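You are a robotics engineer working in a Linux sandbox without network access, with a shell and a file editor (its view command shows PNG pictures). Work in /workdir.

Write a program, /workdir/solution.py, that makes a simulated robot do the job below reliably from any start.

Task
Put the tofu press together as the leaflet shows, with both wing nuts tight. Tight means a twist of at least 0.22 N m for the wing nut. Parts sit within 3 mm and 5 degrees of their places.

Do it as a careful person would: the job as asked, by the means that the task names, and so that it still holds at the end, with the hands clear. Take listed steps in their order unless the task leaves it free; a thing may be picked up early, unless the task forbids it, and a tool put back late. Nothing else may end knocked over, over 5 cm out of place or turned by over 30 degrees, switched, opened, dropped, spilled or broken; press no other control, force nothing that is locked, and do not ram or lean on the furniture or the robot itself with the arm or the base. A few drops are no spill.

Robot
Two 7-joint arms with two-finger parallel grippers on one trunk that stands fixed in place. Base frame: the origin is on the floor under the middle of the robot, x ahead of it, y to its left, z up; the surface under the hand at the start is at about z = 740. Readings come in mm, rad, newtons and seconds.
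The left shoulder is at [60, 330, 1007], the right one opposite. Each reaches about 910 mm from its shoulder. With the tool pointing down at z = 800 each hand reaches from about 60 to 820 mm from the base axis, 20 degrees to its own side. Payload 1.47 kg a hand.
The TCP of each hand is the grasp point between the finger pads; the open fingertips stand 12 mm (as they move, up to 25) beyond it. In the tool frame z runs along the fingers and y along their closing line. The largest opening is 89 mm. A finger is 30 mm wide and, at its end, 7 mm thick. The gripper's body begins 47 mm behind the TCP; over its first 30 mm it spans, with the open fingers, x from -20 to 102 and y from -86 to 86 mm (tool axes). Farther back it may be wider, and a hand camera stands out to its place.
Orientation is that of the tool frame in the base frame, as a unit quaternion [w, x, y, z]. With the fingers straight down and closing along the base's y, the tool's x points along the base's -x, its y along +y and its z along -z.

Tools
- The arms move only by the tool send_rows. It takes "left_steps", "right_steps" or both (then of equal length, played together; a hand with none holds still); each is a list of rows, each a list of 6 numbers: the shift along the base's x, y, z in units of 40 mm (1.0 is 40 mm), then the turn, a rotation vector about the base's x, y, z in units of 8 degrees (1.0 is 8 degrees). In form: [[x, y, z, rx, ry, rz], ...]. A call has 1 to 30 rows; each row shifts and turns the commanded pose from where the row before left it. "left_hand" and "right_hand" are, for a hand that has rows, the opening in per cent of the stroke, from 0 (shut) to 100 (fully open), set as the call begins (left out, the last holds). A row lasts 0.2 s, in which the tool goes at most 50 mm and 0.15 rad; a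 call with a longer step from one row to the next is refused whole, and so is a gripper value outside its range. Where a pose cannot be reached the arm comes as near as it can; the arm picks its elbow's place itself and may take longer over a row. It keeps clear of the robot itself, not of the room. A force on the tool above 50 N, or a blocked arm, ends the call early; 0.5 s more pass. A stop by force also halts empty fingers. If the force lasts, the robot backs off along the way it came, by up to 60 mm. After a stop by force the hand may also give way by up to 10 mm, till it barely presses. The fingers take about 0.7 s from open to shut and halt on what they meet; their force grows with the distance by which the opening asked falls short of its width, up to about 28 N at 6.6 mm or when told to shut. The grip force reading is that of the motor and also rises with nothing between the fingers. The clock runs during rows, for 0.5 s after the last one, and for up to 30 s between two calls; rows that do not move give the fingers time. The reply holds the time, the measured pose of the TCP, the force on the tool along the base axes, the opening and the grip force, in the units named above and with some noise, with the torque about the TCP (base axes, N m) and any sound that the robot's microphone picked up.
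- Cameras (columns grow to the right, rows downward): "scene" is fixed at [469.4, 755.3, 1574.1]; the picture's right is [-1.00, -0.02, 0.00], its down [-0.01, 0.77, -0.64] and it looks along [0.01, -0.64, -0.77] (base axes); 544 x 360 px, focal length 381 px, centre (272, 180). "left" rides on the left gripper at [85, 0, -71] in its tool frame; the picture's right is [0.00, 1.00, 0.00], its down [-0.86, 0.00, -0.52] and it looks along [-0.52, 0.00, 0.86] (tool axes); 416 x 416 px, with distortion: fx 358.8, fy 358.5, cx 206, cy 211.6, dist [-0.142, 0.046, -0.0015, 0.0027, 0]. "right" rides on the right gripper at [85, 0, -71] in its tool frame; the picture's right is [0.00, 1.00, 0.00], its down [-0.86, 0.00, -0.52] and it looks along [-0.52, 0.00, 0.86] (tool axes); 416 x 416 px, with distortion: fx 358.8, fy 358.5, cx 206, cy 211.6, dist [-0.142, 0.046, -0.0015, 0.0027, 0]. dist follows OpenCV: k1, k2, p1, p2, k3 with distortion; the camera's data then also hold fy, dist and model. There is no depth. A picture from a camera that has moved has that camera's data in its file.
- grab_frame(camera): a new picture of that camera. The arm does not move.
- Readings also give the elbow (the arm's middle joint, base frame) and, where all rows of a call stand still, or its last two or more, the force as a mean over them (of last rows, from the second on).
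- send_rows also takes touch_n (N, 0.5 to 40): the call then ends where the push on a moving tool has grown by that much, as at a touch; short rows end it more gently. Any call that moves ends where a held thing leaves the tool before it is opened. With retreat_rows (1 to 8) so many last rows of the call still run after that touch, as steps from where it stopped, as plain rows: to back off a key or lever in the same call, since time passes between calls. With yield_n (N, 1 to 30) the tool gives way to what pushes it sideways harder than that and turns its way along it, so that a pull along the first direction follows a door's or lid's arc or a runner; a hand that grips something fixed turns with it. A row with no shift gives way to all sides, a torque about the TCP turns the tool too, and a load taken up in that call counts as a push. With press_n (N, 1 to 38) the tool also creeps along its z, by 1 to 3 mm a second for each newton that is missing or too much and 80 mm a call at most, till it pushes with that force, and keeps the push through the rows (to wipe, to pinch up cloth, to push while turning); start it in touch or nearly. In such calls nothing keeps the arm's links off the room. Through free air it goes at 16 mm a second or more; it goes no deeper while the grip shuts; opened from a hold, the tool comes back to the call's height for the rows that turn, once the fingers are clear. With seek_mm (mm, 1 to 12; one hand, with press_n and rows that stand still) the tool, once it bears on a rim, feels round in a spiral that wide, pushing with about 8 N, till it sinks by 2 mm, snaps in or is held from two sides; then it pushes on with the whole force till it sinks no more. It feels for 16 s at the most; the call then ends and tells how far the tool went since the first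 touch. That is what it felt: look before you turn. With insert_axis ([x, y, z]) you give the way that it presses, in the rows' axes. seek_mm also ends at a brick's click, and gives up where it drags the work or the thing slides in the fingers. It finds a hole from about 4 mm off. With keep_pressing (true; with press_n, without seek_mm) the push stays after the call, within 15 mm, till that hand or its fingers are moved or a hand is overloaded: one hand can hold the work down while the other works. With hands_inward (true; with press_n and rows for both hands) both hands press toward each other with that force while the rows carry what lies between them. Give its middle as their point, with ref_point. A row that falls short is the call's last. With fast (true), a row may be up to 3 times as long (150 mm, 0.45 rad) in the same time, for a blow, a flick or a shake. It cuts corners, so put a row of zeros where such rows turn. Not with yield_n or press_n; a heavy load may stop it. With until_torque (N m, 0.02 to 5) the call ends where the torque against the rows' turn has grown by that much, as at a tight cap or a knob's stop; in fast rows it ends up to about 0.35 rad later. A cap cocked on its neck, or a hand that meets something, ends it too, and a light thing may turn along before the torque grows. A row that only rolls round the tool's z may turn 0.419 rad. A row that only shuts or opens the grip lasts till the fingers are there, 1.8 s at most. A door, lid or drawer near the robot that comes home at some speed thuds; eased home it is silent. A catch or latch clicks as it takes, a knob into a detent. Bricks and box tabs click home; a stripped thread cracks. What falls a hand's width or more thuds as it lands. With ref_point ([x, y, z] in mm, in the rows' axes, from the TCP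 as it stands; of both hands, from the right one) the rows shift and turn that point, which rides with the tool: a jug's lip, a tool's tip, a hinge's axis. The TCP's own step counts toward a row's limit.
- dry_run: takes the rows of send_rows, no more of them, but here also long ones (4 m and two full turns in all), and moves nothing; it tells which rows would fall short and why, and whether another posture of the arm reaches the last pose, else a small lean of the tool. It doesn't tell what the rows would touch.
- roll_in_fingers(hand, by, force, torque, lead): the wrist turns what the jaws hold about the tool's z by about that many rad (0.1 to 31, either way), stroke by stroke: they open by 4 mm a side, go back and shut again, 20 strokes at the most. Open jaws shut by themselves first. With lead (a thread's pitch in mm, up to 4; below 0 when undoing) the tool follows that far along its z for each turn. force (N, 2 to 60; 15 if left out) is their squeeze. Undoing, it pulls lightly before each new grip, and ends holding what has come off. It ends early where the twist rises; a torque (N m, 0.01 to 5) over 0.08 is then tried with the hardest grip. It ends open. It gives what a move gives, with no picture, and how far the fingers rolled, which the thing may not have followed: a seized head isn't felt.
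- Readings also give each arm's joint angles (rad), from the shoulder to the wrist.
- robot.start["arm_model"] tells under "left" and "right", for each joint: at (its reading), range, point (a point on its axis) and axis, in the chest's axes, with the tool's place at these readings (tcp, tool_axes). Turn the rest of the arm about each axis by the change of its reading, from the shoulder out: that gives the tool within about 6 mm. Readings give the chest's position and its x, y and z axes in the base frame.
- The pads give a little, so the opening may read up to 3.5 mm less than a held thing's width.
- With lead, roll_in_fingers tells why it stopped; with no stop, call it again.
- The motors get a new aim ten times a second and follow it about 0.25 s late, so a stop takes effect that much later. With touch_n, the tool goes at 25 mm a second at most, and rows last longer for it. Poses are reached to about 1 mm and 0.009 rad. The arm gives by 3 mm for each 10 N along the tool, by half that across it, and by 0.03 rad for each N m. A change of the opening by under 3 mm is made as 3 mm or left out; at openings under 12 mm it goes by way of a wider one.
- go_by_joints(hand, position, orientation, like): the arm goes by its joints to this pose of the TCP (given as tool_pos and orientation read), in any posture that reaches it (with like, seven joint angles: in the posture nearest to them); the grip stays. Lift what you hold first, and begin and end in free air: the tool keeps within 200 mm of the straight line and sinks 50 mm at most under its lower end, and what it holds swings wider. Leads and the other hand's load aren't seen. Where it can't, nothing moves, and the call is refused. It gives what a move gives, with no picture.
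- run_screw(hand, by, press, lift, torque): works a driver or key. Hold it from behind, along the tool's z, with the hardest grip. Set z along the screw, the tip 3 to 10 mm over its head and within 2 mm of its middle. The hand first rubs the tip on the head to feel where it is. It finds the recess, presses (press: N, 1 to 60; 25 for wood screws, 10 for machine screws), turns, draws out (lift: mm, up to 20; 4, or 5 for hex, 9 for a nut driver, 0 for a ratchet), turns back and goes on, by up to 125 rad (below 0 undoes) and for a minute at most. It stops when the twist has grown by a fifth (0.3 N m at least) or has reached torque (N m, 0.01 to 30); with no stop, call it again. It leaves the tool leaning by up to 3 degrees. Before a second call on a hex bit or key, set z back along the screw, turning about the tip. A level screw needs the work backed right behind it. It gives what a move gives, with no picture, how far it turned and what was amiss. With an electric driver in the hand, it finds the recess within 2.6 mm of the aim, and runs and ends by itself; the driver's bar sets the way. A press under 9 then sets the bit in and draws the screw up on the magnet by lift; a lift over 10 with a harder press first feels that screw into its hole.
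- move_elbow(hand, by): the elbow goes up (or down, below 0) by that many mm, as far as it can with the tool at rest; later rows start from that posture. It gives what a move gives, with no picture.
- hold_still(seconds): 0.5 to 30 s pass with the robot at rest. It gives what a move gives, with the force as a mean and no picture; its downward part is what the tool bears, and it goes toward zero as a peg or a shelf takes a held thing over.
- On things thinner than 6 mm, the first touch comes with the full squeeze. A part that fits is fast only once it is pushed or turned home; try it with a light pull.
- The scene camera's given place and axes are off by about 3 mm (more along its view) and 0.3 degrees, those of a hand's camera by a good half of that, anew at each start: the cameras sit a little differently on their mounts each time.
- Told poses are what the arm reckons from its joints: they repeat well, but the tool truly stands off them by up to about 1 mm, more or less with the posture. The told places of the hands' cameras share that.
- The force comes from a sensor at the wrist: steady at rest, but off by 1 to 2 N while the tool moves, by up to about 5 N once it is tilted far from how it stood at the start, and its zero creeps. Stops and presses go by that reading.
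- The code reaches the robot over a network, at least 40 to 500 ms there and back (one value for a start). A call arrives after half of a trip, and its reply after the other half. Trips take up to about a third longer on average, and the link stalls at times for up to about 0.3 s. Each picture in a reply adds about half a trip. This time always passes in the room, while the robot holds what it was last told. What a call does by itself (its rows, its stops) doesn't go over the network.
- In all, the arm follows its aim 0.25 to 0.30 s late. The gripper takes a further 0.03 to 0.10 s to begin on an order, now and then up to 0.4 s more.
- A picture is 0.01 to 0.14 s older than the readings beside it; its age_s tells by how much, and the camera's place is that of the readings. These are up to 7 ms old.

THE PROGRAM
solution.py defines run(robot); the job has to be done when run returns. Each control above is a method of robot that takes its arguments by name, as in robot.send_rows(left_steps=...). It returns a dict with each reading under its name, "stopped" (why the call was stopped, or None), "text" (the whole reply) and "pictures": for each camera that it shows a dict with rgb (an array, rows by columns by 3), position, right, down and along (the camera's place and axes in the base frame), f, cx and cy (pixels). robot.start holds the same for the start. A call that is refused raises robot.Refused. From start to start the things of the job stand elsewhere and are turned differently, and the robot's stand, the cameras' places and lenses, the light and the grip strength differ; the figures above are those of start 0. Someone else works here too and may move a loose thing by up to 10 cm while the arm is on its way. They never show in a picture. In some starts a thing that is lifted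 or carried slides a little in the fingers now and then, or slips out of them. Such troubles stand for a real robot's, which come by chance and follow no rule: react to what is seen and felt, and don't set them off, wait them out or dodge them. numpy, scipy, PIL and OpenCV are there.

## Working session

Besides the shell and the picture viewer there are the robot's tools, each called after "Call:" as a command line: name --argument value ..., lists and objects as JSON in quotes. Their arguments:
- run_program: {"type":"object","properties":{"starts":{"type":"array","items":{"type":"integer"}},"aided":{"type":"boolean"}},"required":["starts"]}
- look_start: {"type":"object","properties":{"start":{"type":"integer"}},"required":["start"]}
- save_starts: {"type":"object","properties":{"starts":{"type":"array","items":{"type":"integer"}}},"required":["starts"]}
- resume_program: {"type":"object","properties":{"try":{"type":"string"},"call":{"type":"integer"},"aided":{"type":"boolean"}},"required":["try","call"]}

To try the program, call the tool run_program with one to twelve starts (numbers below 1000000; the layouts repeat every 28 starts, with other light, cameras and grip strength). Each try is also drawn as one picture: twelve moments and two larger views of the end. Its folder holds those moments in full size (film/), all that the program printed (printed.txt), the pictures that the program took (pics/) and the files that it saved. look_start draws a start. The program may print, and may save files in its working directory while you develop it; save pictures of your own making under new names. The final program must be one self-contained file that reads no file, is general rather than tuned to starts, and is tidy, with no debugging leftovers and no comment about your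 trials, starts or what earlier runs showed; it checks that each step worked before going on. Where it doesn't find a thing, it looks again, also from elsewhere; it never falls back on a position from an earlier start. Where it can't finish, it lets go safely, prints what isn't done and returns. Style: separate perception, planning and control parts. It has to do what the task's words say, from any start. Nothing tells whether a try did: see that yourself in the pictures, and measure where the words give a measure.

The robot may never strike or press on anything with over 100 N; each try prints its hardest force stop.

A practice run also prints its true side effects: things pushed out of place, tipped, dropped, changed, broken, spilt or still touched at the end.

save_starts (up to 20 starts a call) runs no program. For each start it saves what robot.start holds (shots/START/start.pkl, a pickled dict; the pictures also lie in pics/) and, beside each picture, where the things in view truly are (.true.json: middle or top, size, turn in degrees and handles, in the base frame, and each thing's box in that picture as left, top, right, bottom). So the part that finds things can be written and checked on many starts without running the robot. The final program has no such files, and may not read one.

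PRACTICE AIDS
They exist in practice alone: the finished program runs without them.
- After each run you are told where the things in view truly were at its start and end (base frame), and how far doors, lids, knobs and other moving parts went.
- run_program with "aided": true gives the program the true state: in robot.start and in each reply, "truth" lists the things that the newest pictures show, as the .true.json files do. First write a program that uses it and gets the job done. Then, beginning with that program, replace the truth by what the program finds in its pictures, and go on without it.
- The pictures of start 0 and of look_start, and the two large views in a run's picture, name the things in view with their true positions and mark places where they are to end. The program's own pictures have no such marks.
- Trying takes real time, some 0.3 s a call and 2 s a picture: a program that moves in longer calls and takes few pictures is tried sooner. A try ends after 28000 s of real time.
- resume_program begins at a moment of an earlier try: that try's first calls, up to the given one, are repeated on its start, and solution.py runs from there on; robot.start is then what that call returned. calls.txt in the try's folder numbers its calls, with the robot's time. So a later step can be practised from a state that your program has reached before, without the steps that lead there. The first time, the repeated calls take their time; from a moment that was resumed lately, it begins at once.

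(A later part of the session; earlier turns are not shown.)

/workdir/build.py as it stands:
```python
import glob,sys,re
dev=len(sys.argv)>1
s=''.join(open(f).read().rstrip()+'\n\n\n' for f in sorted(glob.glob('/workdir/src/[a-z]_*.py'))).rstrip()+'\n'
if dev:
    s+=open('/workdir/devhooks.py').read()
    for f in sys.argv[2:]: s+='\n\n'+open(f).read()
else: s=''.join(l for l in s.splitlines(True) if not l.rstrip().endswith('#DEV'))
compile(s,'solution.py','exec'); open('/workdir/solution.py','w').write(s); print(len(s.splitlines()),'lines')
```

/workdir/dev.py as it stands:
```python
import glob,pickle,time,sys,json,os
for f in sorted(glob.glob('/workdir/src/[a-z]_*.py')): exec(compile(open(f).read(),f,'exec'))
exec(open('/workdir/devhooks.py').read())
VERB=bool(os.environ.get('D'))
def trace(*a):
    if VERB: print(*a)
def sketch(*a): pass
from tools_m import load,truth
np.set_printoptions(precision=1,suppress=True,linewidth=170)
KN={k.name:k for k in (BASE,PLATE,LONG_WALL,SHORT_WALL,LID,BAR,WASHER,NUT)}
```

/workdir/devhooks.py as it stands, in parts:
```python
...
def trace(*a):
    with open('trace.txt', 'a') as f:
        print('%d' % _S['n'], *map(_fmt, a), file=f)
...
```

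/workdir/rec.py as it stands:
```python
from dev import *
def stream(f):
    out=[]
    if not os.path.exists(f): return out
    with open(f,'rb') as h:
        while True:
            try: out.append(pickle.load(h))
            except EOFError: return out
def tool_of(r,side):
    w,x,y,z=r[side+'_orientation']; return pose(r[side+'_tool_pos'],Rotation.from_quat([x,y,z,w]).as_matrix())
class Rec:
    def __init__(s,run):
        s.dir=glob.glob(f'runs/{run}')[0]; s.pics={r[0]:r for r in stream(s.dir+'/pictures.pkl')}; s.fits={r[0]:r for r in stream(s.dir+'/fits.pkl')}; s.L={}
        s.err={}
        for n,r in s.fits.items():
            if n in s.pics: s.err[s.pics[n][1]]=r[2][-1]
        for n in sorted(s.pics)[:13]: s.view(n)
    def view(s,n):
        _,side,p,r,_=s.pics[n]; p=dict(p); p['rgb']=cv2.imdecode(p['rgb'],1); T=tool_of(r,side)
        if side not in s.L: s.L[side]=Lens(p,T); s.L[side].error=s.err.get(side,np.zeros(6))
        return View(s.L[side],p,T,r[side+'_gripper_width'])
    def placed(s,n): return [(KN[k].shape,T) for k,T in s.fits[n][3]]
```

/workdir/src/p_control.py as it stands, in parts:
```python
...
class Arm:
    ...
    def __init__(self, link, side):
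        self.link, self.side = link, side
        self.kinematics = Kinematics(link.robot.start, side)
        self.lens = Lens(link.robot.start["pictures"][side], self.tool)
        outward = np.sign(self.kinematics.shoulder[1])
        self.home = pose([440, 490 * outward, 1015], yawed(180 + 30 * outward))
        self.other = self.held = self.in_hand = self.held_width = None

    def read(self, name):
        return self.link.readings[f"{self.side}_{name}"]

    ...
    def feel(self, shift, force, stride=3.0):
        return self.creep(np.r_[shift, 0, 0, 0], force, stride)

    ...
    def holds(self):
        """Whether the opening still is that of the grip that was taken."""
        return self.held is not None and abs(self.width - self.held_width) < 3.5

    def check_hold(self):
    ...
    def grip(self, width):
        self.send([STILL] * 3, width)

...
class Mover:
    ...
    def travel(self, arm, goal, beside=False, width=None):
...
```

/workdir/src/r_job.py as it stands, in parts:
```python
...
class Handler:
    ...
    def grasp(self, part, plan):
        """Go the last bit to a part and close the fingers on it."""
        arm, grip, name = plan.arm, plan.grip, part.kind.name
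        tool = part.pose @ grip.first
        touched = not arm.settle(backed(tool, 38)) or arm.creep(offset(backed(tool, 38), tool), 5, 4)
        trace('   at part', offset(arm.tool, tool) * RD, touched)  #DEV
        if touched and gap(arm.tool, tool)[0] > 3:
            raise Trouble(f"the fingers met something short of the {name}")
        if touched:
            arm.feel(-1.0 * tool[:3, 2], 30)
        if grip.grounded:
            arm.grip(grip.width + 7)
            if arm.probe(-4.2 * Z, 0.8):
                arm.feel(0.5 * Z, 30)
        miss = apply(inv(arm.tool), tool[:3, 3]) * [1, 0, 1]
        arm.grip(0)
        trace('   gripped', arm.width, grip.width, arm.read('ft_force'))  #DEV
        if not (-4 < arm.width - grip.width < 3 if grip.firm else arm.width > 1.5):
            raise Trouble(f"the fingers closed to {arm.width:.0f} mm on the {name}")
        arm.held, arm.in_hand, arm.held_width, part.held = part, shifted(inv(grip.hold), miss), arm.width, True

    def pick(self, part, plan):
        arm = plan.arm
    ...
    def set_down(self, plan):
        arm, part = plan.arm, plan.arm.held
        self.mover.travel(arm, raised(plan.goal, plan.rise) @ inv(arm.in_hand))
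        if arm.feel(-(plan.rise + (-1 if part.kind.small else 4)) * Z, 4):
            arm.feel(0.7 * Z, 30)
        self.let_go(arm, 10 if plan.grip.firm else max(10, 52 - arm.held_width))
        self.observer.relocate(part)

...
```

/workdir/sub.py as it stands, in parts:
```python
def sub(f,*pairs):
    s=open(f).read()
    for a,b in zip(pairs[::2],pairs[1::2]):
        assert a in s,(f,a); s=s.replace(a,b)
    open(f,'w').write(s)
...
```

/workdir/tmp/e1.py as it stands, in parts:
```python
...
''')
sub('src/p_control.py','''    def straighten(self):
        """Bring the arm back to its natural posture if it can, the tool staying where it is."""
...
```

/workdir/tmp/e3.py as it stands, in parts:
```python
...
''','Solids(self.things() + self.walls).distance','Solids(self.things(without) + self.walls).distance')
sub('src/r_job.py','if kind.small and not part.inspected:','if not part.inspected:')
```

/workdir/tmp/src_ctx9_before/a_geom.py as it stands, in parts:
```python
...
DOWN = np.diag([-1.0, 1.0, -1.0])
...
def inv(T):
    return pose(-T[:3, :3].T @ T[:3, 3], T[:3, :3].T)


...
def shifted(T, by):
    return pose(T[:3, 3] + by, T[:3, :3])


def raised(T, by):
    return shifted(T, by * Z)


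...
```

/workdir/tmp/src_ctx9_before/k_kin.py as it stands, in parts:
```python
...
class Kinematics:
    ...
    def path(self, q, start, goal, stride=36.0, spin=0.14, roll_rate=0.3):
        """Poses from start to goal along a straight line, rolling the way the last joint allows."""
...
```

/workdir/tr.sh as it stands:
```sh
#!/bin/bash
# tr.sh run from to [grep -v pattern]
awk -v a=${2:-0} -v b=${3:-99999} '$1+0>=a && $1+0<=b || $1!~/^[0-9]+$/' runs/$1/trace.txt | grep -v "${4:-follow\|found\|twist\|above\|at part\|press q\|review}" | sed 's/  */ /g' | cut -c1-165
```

```bash
cd /workdir && cat tmp/s15.py; python - <<'E'
from rec import *
for d in sorted(glob.glob('runs/0[123]*')):
    if not os.path.exists(d+'/trace.txt'): continue
    lines=open(d+'/trace.txt').read().split('\n')
    if any('INJECT' in l for l in lines): continue
    ev=[(i,l) for i,l in enumerate(lines) if 'slipped out' in l]
    if not ev: continue
    L={r[0]:r for r in stream(d+'/log.pkl')}
    for i,l in ev:
        n=int(l.split()[0]); g=[x for x in lines[:i] if 'gripped' in x][-1]; ng=int(g.split()[0])
        pl=[x for x in lines[:i] if ' SEAT ' in x or ' DOWN ' in x][-1]; side='left' if ' left ' in pl else 'right'
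        ws=[(k,L[k][3][side+'_gripper_width']) for k in range(ng,n+4) if k in L]
        a,b=tool_of(L[ng][3],side)[:3,3],tool_of(L[max(k for k in L if k<=n)][3],side)[:3,3]
        nxt=[x for x in lines[i:i+60] if 'inspect' in x][:1]
        print(d[5:],n,l.split('the ')[1][:12],'firm' if 'firm True' in pl else 'rough','from',a.round(),'moved',(b-a).round(),[w for k,w in ws][:1],[w for k,w in ws][-5:],nxt[0].split('[')[1].split(']')[0] if nxt else None)
E
```

```text
from rec import *
for run in sys.argv[1:]:
    L=list(stream(f'runs/{run}/log.pkl'))
    T=[l for l in open(f'runs/{run}/trace.txt') if ' SEAT ' in l or ' DOWN ' in l]
    print(run,'lifts',len(T))
    for i,(n,c,a,r) in enumerate(L):
        if r.get('stopped') and 'left the tool' in r['stopped']:
            side='left' if 'left_steps' in a else 'right'
            last=[l for l in T if int(l.split()[0])<=n][-1]
            print('  ',n,' '.join(last.split()[1:5]),'from',last[last.index('['):last.index(']')+1],'tool',np.round(r[side+'_tool_pos']),'w',r[side+'_gripper_width'],'rows',len(a[side+'_steps']),r['stopped'][:20])
022_start7 509 wing nut has firm from [311. -37. 765.] moved [ -1.  -0. 248.] [41.9] [41.9, 0.0, 0.0, 0.0, 88.7] None
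023_start7 396 wing nut has rough from [308. -37. 764.] moved [ 191. -338.  134.] [41.9] [41.9, 0.0, 0.0, 0.0, 88.7] 404.2 -349.7 763.9
023_start7 426 wing nut has rough from [ 421. -348.  782.] moved [70. -7. 52.] [41.9] [41.9, 27.9, 0.0, 0.0, 88.7] 455.4 -369.1 760.0
023_start7 593 wing nut has rough from [ 538. -374.  782.] moved [-1.  4. 27.] [41.9] [41.9, 0.0, 0.0, 0.0, 0.0] 555.5 -364.1 761.7
027_start113 326 nylon washer firm from [310. 421. 783.] moved [116. -96. 184.] [24.7] [24.7, 0.0, 0.0, 0.0, 88.8] 426.5 333.7 757.3
027_start113 392 wing nut has firm from [ 354. -150.  780.] moved [ 93. 164. 174.] [16.1] [16.1, 0.0, 0.0, 0.0, 88.8] 452.7 -13.1 761.9
027_start113 447 wing nut has firm from [437. -94. 780.] moved [  0.  -0. 160.] [16.1] [16.1, 0.0, 0.0, 0.0, 88.8] 432.3 -91.2 764.5
027_start113 549 wing nut has rough from [449. -29. 789.] moved [-2.  1. 11.] [11.5] [0.0, 0.0, 0.0, 0.0, 0.0] 446.2 -9.9 762.2
027_start113 575 wing nut has rough from [453. -26. 786.] moved [-1.  1. 18.] [25.7] [25.7, 14.9, 0.0, 0.0, 0.0] 449.8 -11.8 767.2
029_start136 94 long wall ha firm from [524. 394. 819.] moved [ -4. -13. 190.] [9.9] [9.9, 0.0, 0.0, 0.0, 88.8] 523.3 393.8 787.0
029_start160 248 press bar ha firm from [774. -97. 784.] moved [-24.  -6. 183.] [30.1] [30.1, 0.0, 0.0, 0.0, 88.5] 767.9 -5.3 762.8
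029_start160 373 wing nut has firm from [ 555. -300.  781.] moved [ 79. 131. 144.] [16.1] [16.1, 0.0, 0.0, 0.0, 88.9] 701.1 -177.0 762.6
029_start160 430 wing nut has firm from [ 575. -338.  781.] moved [20. 56. 64.] [16.1] [16.1, 0.0, 0.0, 0.0, 88.9] 584.7 -308.3 765.0
029_start160 518 wing nut has rough from [ 698. -178.  793.] moved [-2. -1. 20.] [10.8] [0.0, 0.0, 0.0, 0.0, 88.9] 704.3 -178.9 763.1
029_start160 545 wing nut has rough from [ 709. -194.  792.] moved [-31. 111. 176.] [13.3] [13.3, 0.0, 0.0, 0.0, 88.9] 745.6 5.9 757.2
033_start125 454 wing nut has rough from [ 396. -146.  784.] moved [-2. -1. 29.] [11.5] [11.5, 4.1, 4.1, 4.1, 13.9] 374.7 -119.2 750.5
034_start128 441 wing nut has rough from [ 394. -196.  784.] moved [-3.  2. 28.] [12.0] [12.0, 4.1, 4.1, 13.9, 13.9] None
```

```bash
cd /workdir && python - <<'E'
from sub import *
sub('src/p_control.py','''        """Whether the opening still is that of the grip that was taken."""
        return self.held is not None and abs(self.width - self.held_width) < 3.5
''','''        """Whether the opening still is that of the grip that was taken; if the part may turn in it, any but shut."""
        return self.held is not None and (self.width > 2 if self.may_turn else abs(self.width - self.held_width) < 3.5)
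''','self.other = self.held = self.in_hand = self.held_width = None','self.other = self.held = self.in_hand = self.held_width = self.may_turn = None')
sub('src/r_job.py','''        arm.held, arm.in_hand, arm.held_width, part.held = part, shifted(inv(grip.hold), miss), arm.width, True
''','''        arm.held, arm.in_hand, arm.held_width, part.held = part, shifted(inv(grip.hold), miss), arm.width, True
        arm.may_turn = part.kind.small and not grip.seats
''','''        arm, part = plan.arm, plan.arm.held
        self.mover.travel(arm, raised(plan.goal, plan.rise) @ inv(arm.in_hand))
        if arm.feel(-(plan.rise + (-1 if part.kind.small else 4)) * Z, 4):
''','''        arm, part, rise = plan.arm, plan.arm.held, plan.rise + 15 * plan.arm.may_turn
        self.mover.travel(arm, raised(plan.goal, rise) @ inv(arm.in_hand))
        if arm.feel(-(rise + (-1 if part.kind.small else 4)) * Z, 4):
''')
E
python resume.py 034_start128 431
```

```text
2743 lines
resume 034_start128 call 431
```

```bash
cd /workdir && python build.py dev
```

```text
2734 lines
```

Call:
run_program --starts '[156,135,129]'

```text
start 156: the program ran to its end; ended at 1874 s after 798 calls; force stops 0; side effects: none; picture: runs/035_start156/film.png
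truly, at the start (base frame, mm): drain plate middle [505.0, 395.0, 765.0], turned -90.0 degrees; long wall middle [595.0, 395.0, 788.0], turned -90.0 degrees; long wall middle [675.0, 395.0, 788.0], turned -90.0 degrees; short wall middle [525.0, -145.0, 780.0], turned -90.0 degrees; short wall middle [600.0, -145.0, 780.0], turned -90.0 degrees; short wall middle [676.0, -137.0, 780.0], turned -90.0 degrees; pressing lid middle [366.0, -43.0, 785.0], turned -88.0 degrees; pressing lid middle [462.0, -273.0, 791.0], turned -98.0 degrees; press bar middle [774.0, -100.0, 749.0], turned -110.0 degrees; nylon washer middle [723.0, 103.0, 744.0], turned -27.0 degrees; nylon washer middle [413.0, 336.0, 758.0], turned -29.0 degrees; wing nut middle [382.0, -191.0, 750.0], turned 108.0 degrees; wing nut middle [455.0, -200.0, 765.0], turned -90.0 degrees; press base middle [550.0, 100.0, 823.0], turned -90.0 degrees; tofu press board middle [550.0, 100.0, 753.0], turned -90.0 degrees
truly, at the end (base frame, mm): long wall middle [516.0, 99.0, 802.0], turned 89.0 degrees; long wall middle [586.0, 99.0, 802.0], turned 89.0 degrees; short wall middle [551.0, 99.0, 810.0], turned -1.0 degrees; short wall middle [550.0, 21.0, 810.0], turned 180.0 degrees; short wall middle [553.0, 177.0, 810.0], turned 179.0 degrees; pressing lid middle [552.0, 139.0, 821.0], turned -91.0 degrees; pressing lid middle [551.0, 60.0, 821.0], turned -91.0 degrees; press bar middle [551.0, 99.0, 867.0], turned -91.0 degrees; nylon washer middle [547.0, -26.0, 880.0], turned 46.0 degrees; nylon washer middle [554.0, 223.0, 880.0], turned 9.0 degrees; wing nut middle [554.0, 224.0, 895.0], turned 116.0 degrees; wing nut middle [548.0, -26.0, 895.0], turned -84.0 degrees
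The press is together and tight.

start 135: the program ran to its end; ended at 1518 s after 744 calls; force stops 0; side effects: none; picture: runs/035_start135/film.png
truly, at the start (base frame, mm): drain plate middle [455.0, 445.0, 765.0], turned -90.0 degrees; long wall middle [545.0, 445.0, 788.0], turned -90.0 degrees; long wall middle [625.0, 445.0, 788.0], turned -90.0 degrees; short wall middle [475.0, -95.0, 780.0], turned -90.0 degrees; short wall middle [550.0, -95.0, 780.0], turned -90.0 degrees; short wall middle [625.0, -95.0, 780.0], turned -90.0 degrees; pressing lid middle [520.0, -237.0, 791.0], turned 42.0 degrees; pressing lid middle [629.0, -261.0, 791.0], turned -47.0 degrees; press bar middle [625.0, 150.0, 763.0], turned -90.0 degrees; nylon washer middle [351.0, 198.0, 758.0], turned 59.0 degrees; nylon washer middle [367.0, 27.0, 758.0], turned 126.0 degrees; wing nut middle [328.0, -148.0, 750.0], turned 145.0 degrees; wing nut middle [405.0, -150.0, 765.0], turned -90.0 degrees; press base middle [500.0, 150.0, 823.0], turned -90.0 degrees; tofu press board middle [500.0, 150.0, 753.0], turned -90.0 degrees; tofu press leaflet middle [820.0, -106.0, 873.0], turned -86.0 degrees
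truly, at the end (base frame, mm): drain plate middle [496.0, 149.0, 780.0], turned -91.0 degrees; long wall middle [461.0, 149.0, 802.0], turned -91.0 degrees; long wall middle [531.0, 148.0, 802.0], turned -91.0 degrees; short wall middle [496.0, 149.0, 810.0], turned -1.0 degrees; short wall middle [497.0, 227.0, 810.0], turned 179.0 degrees; short wall middle [495.0, 71.0, 810.0], turned -1.0 degrees; pressing lid middle [496.0, 110.0, 821.0], turned 90.0 degrees; pressing lid middle [496.0, 187.0, 821.0], turned 90.0 degrees; press bar middle [496.0, 149.0, 867.0], turned -91.0 degrees; nylon washer middle [493.0, 24.0, 880.0], turned 157.0 degrees; nylon washer middle [497.0, 273.0, 880.0], turned 67.0 degrees; wing nut middle [498.0, 274.0, 895.0], turned 170.0 degrees; wing nut middle [495.0, 24.0, 895.0], turned 46.0 degrees; press base middle [496.0, 149.0, 823.0], turned -91.0 degrees; tofu press board middle [500.0, 150.0, 753.0], turned -90.0 degrees
The press is together and tight.

start 129: the program ran to its end; ended at 1633 s after 771 calls; force stops 0; side effects: none; picture: runs/035_start129/film.png
truly, at the start (base frame, mm): drain plate middle [455.0, 345.0, 765.0], turned -90.0 degrees; long wall middle [545.0, 345.0, 788.0], turned -90.0 degrees; long wall middle [625.0, 345.0, 788.0], turned -90.0 degrees; short wall middle [475.0, -195.0, 780.0], turned -90.0 degrees; short wall middle [550.0, -195.0, 780.0], turned -90.0 degrees; short wall middle [625.0, -195.0, 780.0], turned -90.0 degrees; pressing lid middle [438.0, -329.0, 791.0], turned 24.0 degrees; pressing lid middle [628.0, -342.0, 791.0], turned 48.0 degrees; press bar middle [625.0, 50.0, 763.0], turned -90.0 degrees; nylon washer middle [381.0, 188.0, 758.0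], turned 179.0 degrees; nylon washer middle [354.0, 295.0, 758.0], turned 10.0 degrees; wing nut middle [554.0, -382.0, 751.0], turned 81.0 degrees; wing nut middle [405.0, -250.0, 765.0], turned -90.0 degrees; press base middle [500.0, 50.0, 823.0], turned -90.0 degrees; tofu press board middle [500.0, 50.0, 753.0], turned -90.0 degrees; tofu press leaflet middle [813.0, -228.0, 873.0], turned -94.0 degrees
truly, at the end (base frame, mm): drain plate middle [502.0, 50.0, 780.0], turned -91.0 degrees; long wall middle [467.0, 51.0, 802.0], turned -91.0 degrees; long wall middle [537.0, 50.0, 802.0], turned -91.0 degrees; short wall middle [502.0, 50.0, 810.0], turned -1.0 degrees; short wall middle [501.0, -27.0, 810.0], turned 179.0 degrees; short wall middle [503.0, 129.0, 810.0], turned -1.0 degrees; pressing lid middle [501.0, 11.0, 821.0], turned 89.0 degrees; pressing lid middle [502.0, 89.0, 821.0], turned 89.0 degrees; press bar middle [501.0, 50.0, 867.0], turned -91.0 degrees; nylon washer middle [503.0, 175.0, 879.0], turned 106.0 degrees; nylon washer middle [498.0, -74.0, 880.0], turned -74.0 degrees; wing nut middle [504.0, 175.0, 894.0], turned -76.0 degrees; wing nut middle [499.0, -75.0, 895.0], turned -98.0 degrees
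Trying again: the wing nut has slipped out.
Trying again: the wing nut has slipped out.
The press is together and tight.
```

```bash
cd /workdir; for r in 035_start156 035_start135 035_start129; do echo == $r; ./tr.sh $r 0 99999 "found\|above\|review\|twist\|push\|confirm\|at part\|press q\|held q\|False 0 False\| end \|seated\| left [0-9-]\|wall SEAT\|torque grew\|inspect\|turned\|pulled\|strayed\|low way\|lid SEAT\|base\|plate SEAT\|gripped [0-9.]* \(10\|20\|58\|30\|24.5\|15.5\) " | cut -c1-150; done
```

```text
== 035_start156
102 slid q 0.80 367 [-1.7 -0.6 6.9 0.1 0.3 -0.0]
255 press bar SEAT right cost 20.0 [775.1 -100.3 748.5] tilt 0.20 lean 15.1 14.9 w 30 skew 0 firm True to [551.2 101.0 866.4] 0.07
297 nylon washer SEAT left cost 11.1 [414.5 336.8 757.3] tilt 0.02 lean 0.02 0.06 w 24.5 skew 0 firm True to [550.6 225.8 879.6] 0.06
322 nylon washer SEAT left cost 24.8 [724.3 103.4 743.3] tilt 0.08 lean 0.08 0.04 w 24.5 skew 0 firm True to [551.6 -24.0 879.4] 0.04
335 slid q 0.53 89 [-0.3 0.4 0.5 0.1 2.9 -0.9]
364 wing nut SEAT right cost 5.8 [455.0 -199.7 764.4] tilt 0.01 lean 0.01 0.06 w 15.5 skew 0 firm True to [551.4 -24.3 894.4] 0.06
413 slid q 0.37 239 [-0.6 -0.1 0.7 0.2 0.9 -6.0]
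416 slid q 0.44 240 [0.5 0.1 -1.1 0.0 -2.6 -8.8]
444 slid q 0.40 251 [0.3 0.4 0.1 -0.1 -4.7 -8.3]
447 slid q 0.54 238 [0.0 0.1 -0.5 -0.0 -3.0 -9.9]
503 wing nut DOWN left cost 91.6 [382.3 -190.4 750.2] tilt 73.9 lean 20.0 19.1 w 24.0 skew 0 firm False to [475.7 -109.5 761.9] 85.0
511 gripped 15.2 24.0 (-1.5 -0.90 2.7)
526 guess wing nut [474.0 -113.0 767.0] q 0.26 p -0.10 n 568
534 wing nut DOWN right cost 56.5 [477.5 -120.2 760.1] tilt 117.6 lean 0.02 32.6 w 41 skew 0 firm True to [475.7 -109.5 761.1] 85.0
548 gripped 41.9 41 (-1.7 -0.90 5.0)
559 guess wing nut [474.0 -112.0 761.0] q 0.80 p 0.85 n 560
566 wing nut DOWN left cost 63.0 [474.0 -111.3 761.4] tilt 89.7 lean 1.6 59.7 w 41 skew 0 firm True to [475.7 -109.5 766.5] 30.0
577 gripped 41.5 41 (-1.2 -0.10 2.9)
589 guess wing nut [474.0 -111.0 766.0] q 0.35 p 0.17 n 587
596 wing nut SEAT left cost 8.5 [470.8 -113.9 764.4] tilt 0.03 lean 0.03 0.03 w 15.5 skew 0 firm True to [552.0 224.4 894.4] 0.03
723 stroke 16.8 True 30 False (-0.60 -0.20 0.20) 0.14 15.2
742 stroke 0.97 True 30 False (-0.10 -0.20 0.20) 0.18 15.2
760 stroke 0.69 True 30 False (-1.0 -0.10 0.50) 0.29 15.2
771 stroke 0.86 True 16 True (-0.70 0.00 0.50) 0.37 15.2
783 stroke 15.9 True 4 True (-0.90 -1.1 1.2) 0.75 15.5
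== 035_start135
255 press bar SEAT left cost 4.1 [624.2 149.6 761.6] tilt 0.38 lean 0.38 0.07 w 30 skew 0 firm True to [500.2 149.1 866.2] 0.07
294 nylon washer SEAT left cost 10.6 [367.4 26.1 756.7] tilt 0.05 lean 0.05 0.07 w 24.5 skew 0 firm True to [497.9 274.6 878.5] 0.07
309 slid q 0.50 89 [1.0 0.4 0.1 0.0 -1.0 0.1]
322 nylon washer SEAT left cost 12.8 [351.4 197.2 756.8] tilt 0.03 lean 0.03 0.11 w 24.5 skew 0 firm True to [498.6 24.6 878.9] 0.11
337 slid q 0.55 90 [0.6 -0.4 -0.7 -0.1 0.8 0.5]
365 wing nut SEAT right cost 5.9 [403.6 -149.8 763.7] tilt 0.03 lean 0.03 0.06 w 15.5 skew 0 firm True to [498.3 25.5 893.7] 0.06
437 wing nut DOWN left cost 80.6 [326.1 -147.8 748.4] tilt 77.6 lean 20.0 11.6 w 18.0 skew 0 firm False to [424.8 -91.0 760.6] 85.0
443 gripped 16.4 18.0 (-2.2 -0.20 1.4)
456 guess wing nut [424.0 -94.0 766.0] q 0.29 p 0.15 n 545
463 wing nut DOWN right cost 50.7 [423.7 -99.9 759.7] tilt 116.9 lean 0.03 31.9 w 41 skew 0 firm True to [424.8 -91.0 760.6] 85.0
476 gripped 42.0 41 (-0.70 0.50 1.7)
488 guess wing nut [423.0 -92.0 761.0] q 0.74 p 0.84 n 584
496 wing nut DOWN left cost 57.5 [422.8 -91.7 760.9] tilt 89.8 lean 1.6 59.8 w 41 skew 0 firm True to [424.8 -91.0 766.0] 30.0
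509 gripped 41.6 41 (0.20 1.1 -0.20)
522 guess wing nut [422.0 -89.0 766.0] q 0.36 p 0.13 n 560
531 wing nut SEAT left cost 9.7 [418.8 -85.9 763.7] tilt 0.08 lean 0.08 0.09 w 15.5 skew 0 firm True to [498.4 274.9 893.4] 0.09
668 stroke 24.9 True 2 True (-0.40 1.6 0.30) 0.40 15.2
696 stroke 12.2 True 30 False (-0.10 1.3 -0.70) 0.22 15.2
715 stroke 0.74 True 30 False (-0.70 1.4 -0.20) 0.22 15.2
722 stroke 0.69 True 8 True (0.20 0.70 -0.90) 0.38 15.2
731 stroke 12.3 True 2 True (-0.10 0.70 -0.90) 0.36 15.2
== 035_start129
45 slid q 0.88 249 [-0.1 -0.7 3.9 0.3 0.0 0.0]
187 slid q 0.72 250 [4.6 0.5 8.6 0.4 0.5 0.2]
249 press bar SEAT left cost 5.4 [625.4 49.9 762.8] tilt 0.39 lean 0.39 0.11 w 30 skew 0 firm True to [500.1 51.0 866.1] 0.11
291 nylon washer SEAT left cost 10.7 [381.7 187.8 757.7] tilt 0.04 lean 0.04 0.12 w 24.5 skew 0 firm True to [500.4 175.4 879.7] 0.12
301 slid q 0.54 83 [-2.7 -0.4 0.9 -0.0 -2.2 0.6]
313 nylon washer SEAT right cost 16.6 [354.5 295.3 757.6] tilt 0.03 lean 0.03 0.04 w 24.5 skew 0 firm True to [501.0 -75.0 879.9] 0.04
328 slid q 0.54 91 [-1.1 -0.1 -0.1 0.3 3.1 -2.6]
355 wing nut SEAT right cost 5.6 [404.9 -249.6 764.4] tilt 0.09 lean 0.09 0.02 w 15.5 skew 0 firm True to [499.8 -74.4 894.6] 0.02
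424 wing nut DOWN right cost 91.0 [553.5 -382.3 750.2] tilt 84.6 lean 20.0 8.1 w 26.0 skew 0 firm False to [425.5 -160.3 761.4] 85.0
430 gripped 11.2 26.0 (0.50 -1.6 1.9)
431 STOP stopped in row 6 (right hand): the held thing left the tool; the commanded pose is now the measured one
432 TROUBLE the wing nut has slipped out
440 guess wing nut [558.0 -386.0 749.0] q 0.76 p 0.75 n 549
447 wing nut DOWN right cost 97.5 [558.1 -385.9 749.0] tilt 85.2 lean 0.00 23.2 w 22.0 skew 0 firm False to [425.5 -160.3 764.3] 85.0
452 gripped 14.8 22.0 (0.20 -0.20 -1.0)
464 guess wing nut [426.0 -161.0 762.0] q 0.18 p -0.27 n 555
473 wing nut DOWN right cost 69.1 [425.9 -151.0 761.2] tilt 89.8 lean 15.8 5.0 w 22 skew 0 firm True to [425.5 -160.3 761.4] 85.0
480 gripped 22.0 22 (0.20 0.60 -0.90)
492 guess wing nut [429.0 -159.0 761.0] q 0.71 p 0.80 n 565
500 wing nut DOWN left cost 61.8 [428.1 -159.0 761.2] tilt 89.4 lean 1.6 59.4 w 41 skew 0 firm True to [425.5 -160.3 766.8] 30.0
516 gripped 41.2 41 (0.40 -1.5 1.9)
528 guess wing nut [424.0 -159.0 767.0] q 0.36 p 0.22 n 536
535 wing nut SEAT left cost 8.1 [420.7 -157.9 764.8] tilt 0.06 lean 0.06 0.06 w 15.5 skew 0 firm True to [500.0 176.3 894.4] 0.06
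546 STOP stopped in row 9 (left hand): the held thing left the tool; the commanded pose is now the measured one
546 SOUND heard: thud
546 TROUBLE the wing nut has slipped out
554 guess wing nut [422.0 -158.0 765.0] q 0.01 p -0.72 n 78
562 wing nut SEAT left cost 24.7 [392.1 173.2 764.9] tilt 0.04 lean 0.04 0.06 w 15.5 skew 0 firm True to [500.0 176.3 894.4] 0.06
722 stroke 107.0 True 30 False (-2.0 -1.7 -0.20) 0.16 15.1
733 stroke 24.7 True 14 True (0.40 -0.30 -1.0) 0.35 15.1
754 stroke 10.4 True 22 True (-1.5 0.20 -0.20) 0.41 15.1
```

```bash
cd /workdir && ./tr.sh 035_start156 364 503 "press q\|twist\|False 0 False" | cut -c1-140; ./tr.sh 035_start156 690 800 "press q\|held q" | awk '/twist/{printf "%s ", $NF; next}{print ""; print}' | cut -c1-150
```

```text
364 inspect wing nut [382.3 -190.4 750.2] ((74 0.77 0.85) (74 0.77 0.85) (74 0.77 0.85) (69 0.56 0.78))
364 wing nut SEAT right cost 5.8 [455.0 -199.7 764.4] tilt 0.01 lean 0.01 0.06 w 15.5 skew 0 firm True to [551.4 -24.3 894.4] 0.06
366 confirm [0.0 -0.6 -0.2 0.0 -0.0 -0.2] q 0.74 p 0.65 n 159
368 at part [-0.0 0.5 -0.4 0.1 -0.1 0.1] False
369 gripped 16.1 15.5 (-0.20 -0.40 0.10)
371 low way [512.3 -121.7 821.0]
377 held q 0.66 214 [0.9 -0.1 -0.4 0.1 0.3 -0.7] 2
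380 held q 0.66 209 [0.3 0.0 -0.6 0.1 0.6 0.1] 2
383 left 8.4 [0.1 -0.2 -8.4 0.2 -0.0 0.2]
386 left 8.5 [-0.2 -0.2 -8.5 0.1 0.0 -0.3]
389 left 8.5 [-0.4 0.0 -8.5 -0.1 0.1 -0.0]
395 left 8.9 [1.0 -0.1 -8.9 -0.1 0.1 -0.0]
401 left 9.1 [-0.0 -0.6 -9.1 0.0 0.1 -0.0]
407 left 9.0 [-0.1 -0.1 -9.0 0.0 0.1 -0.0]
413 held q 0.35 215 [0.0 -0.1 0.2 0.0 -0.8 -1.9] 2
413 slid q 0.37 239 [-0.6 -0.1 0.7 0.2 0.9 -6.0]
416 held q 0.37 216 [0.1 -0.0 -0.5 -0.0 -0.2 -1.7] 2
416 slid q 0.44 240 [0.5 0.1 -1.1 0.0 -2.6 -8.8]
422 left 9.8 [0.1 -0.2 -9.8 0.0 0.2 -0.3]
424 left 9.7 [-0.1 -0.3 -9.7 0.2 -0.2 0.2]
428 left 8.9 [-0.3 0.2 -8.9 0.1 0.2 0.2]
430 left 9.0 [-0.2 0.4 -9.0 -0.1 0.0 -0.3]
436 left 8.8 [-0.3 -0.7 -8.8 0.0 -0.0 -0.1]
438 left 8.6 [-0.4 0.2 -8.6 -0.1 0.0 -0.1]
444 held q 0.36 247 [-0.1 -0.1 0.5 0.0 -0.2 -2.4] 2
444 slid q 0.40 251 [0.3 0.4 0.1 -0.1 -4.7 -8.3]
447 held q 0.37 239 [-0.6 0.1 0.1 0.1 -0.7 -1.6] 2
447 slid q 0.54 238 [0.0 0.1 -0.5 -0.0 -3.0 -9.9]
450 held q 0.63 259 [-0.4 -0.3 0.5 0.0 1.9 -2.5] 2
452 left 7.5 [0.0 0.3 -7.5 -0.2 -0.1 0.1]
454 turned 7.3 (-1.6 -2.2 3.3) 0.02
456 pulled True 7.4 (-0.20 -0.40 -0.40)
459 seated? q 0.71 193 [-0.4 0.2 7.2 0.5 0.6 36.6]
461 seated? q 0.66 195 [0.1 0.5 6.9 0.2 0.2 36.2]
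503 wing nut DOWN left cost 91.6 [382.3 -190.4 750.2] tilt 73.9 lean 20.0 19.1 w 24.0 skew 0 firm False to [475.7 -109.5 761.9] 85.0

694 stroke 180 False 0 False (0.90 -2.6 0.50) 0.06 15.2

699 seated? q 0.39 196 [-0.0 -0.5 0.7 0.4 0.1 -61.1]

708 STOP stopped in row 6 (right hand): the torque grew by the amount asked; the commanded pose is now the measured one
-0.03 0.09 0.10 0.10 0.09 0.10 0.11 0.13 0.14 0.15 0.16 0.19 0.13 0.15 0.16 
723 stroke 16.8 True 30 False (-0.60 -0.20 0.20) 0.14 15.2

727 STOP stopped in row 2 (right hand): the torque grew by the amount asked; the commanded pose is now the measured one
0.16 0.16 0.21 0.17 0.19 0.20 0.17 0.19 0.22 0.22 0.23 0.23 0.21 0.23 0.21 
742 stroke 0.97 True 30 False (-0.10 -0.20 0.20) 0.18 15.2

745 STOP stopped in row 2 (right hand): the torque grew by the amount asked; the commanded pose is now the measured one
0.21 0.20 0.20 0.23 0.22 0.27 0.26 0.24 0.27 0.31 0.29 0.30 0.28 0.30 0.32 
760 stroke 0.69 True 30 False (-1.0 -0.10 0.50) 0.29 15.2

763 STOP stopped in row 2 (right hand): the torque grew by the amount asked; the commanded pose is now the measured one
0.20 0.33 0.28 0.29 0.33 0.28 0.30 0.39 
771 stroke 0.86 True 16 True (-0.70 0.00 0.50) 0.37 15.2

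776 seated? q 0.38 189 [0.0 -0.0 -0.2 -0.0 -0.2 32.4]

781 STOP stopped in row 5 (left hand): the torque grew by the amount asked; the commanded pose is now the measured one
0.27 0.76 
783 stroke 15.9 True 4 True (-0.90 -1.1 1.2) 0.75 15.5

793 end press bar 0.71 870 [-0.2 0.3 -0.0 -0.1 0.1 -0.2]

793 end drain plate 0.17 21 [0.2 0.1 -0.0 0.0 0.1 -0.2]

793 end long wall 0.85 655 [-0.3 -0.5 0.1 -0.3 -0.1 0.0]

793 end long wall 0.76 569 [0.5 -0.2 -0.1 0.1 -0.0 -0.0]

793 end pressing lid 0.39 126 [0.2 -0.1 0.4 0.2 -0.3 0.3]

793 end pressing lid 0.40 93 [0.5 -0.2 0.4 0.1 -0.2 0.4]

793 end short wall 0.79 395 [0.1 -0.2 0.1 0.0 -0.1 0.6]

793 end short wall 0.80 384 [0.1 -0.5 -0.0 0.0 0.1 0.9]

793 end short wall 0.80 383 [0.3 -0.3 0.0 0.1 0.0 0.7]

793 end nylon washer 0.63 154 [-0.4 0.0 0.0 0.1 0.2 0.0]

793 end nylon washer 0.63 185 [0.2 1.3 0.5 -0.5 -0.2 0.0]

793 end wing nut 0.58 697 [-0.3 -0.2 0.4 0.2 0.4 6.3]

793 end wing nut 0.58 549 [0.1 -0.1 -0.1 -0.2 0.5 27.1]
```

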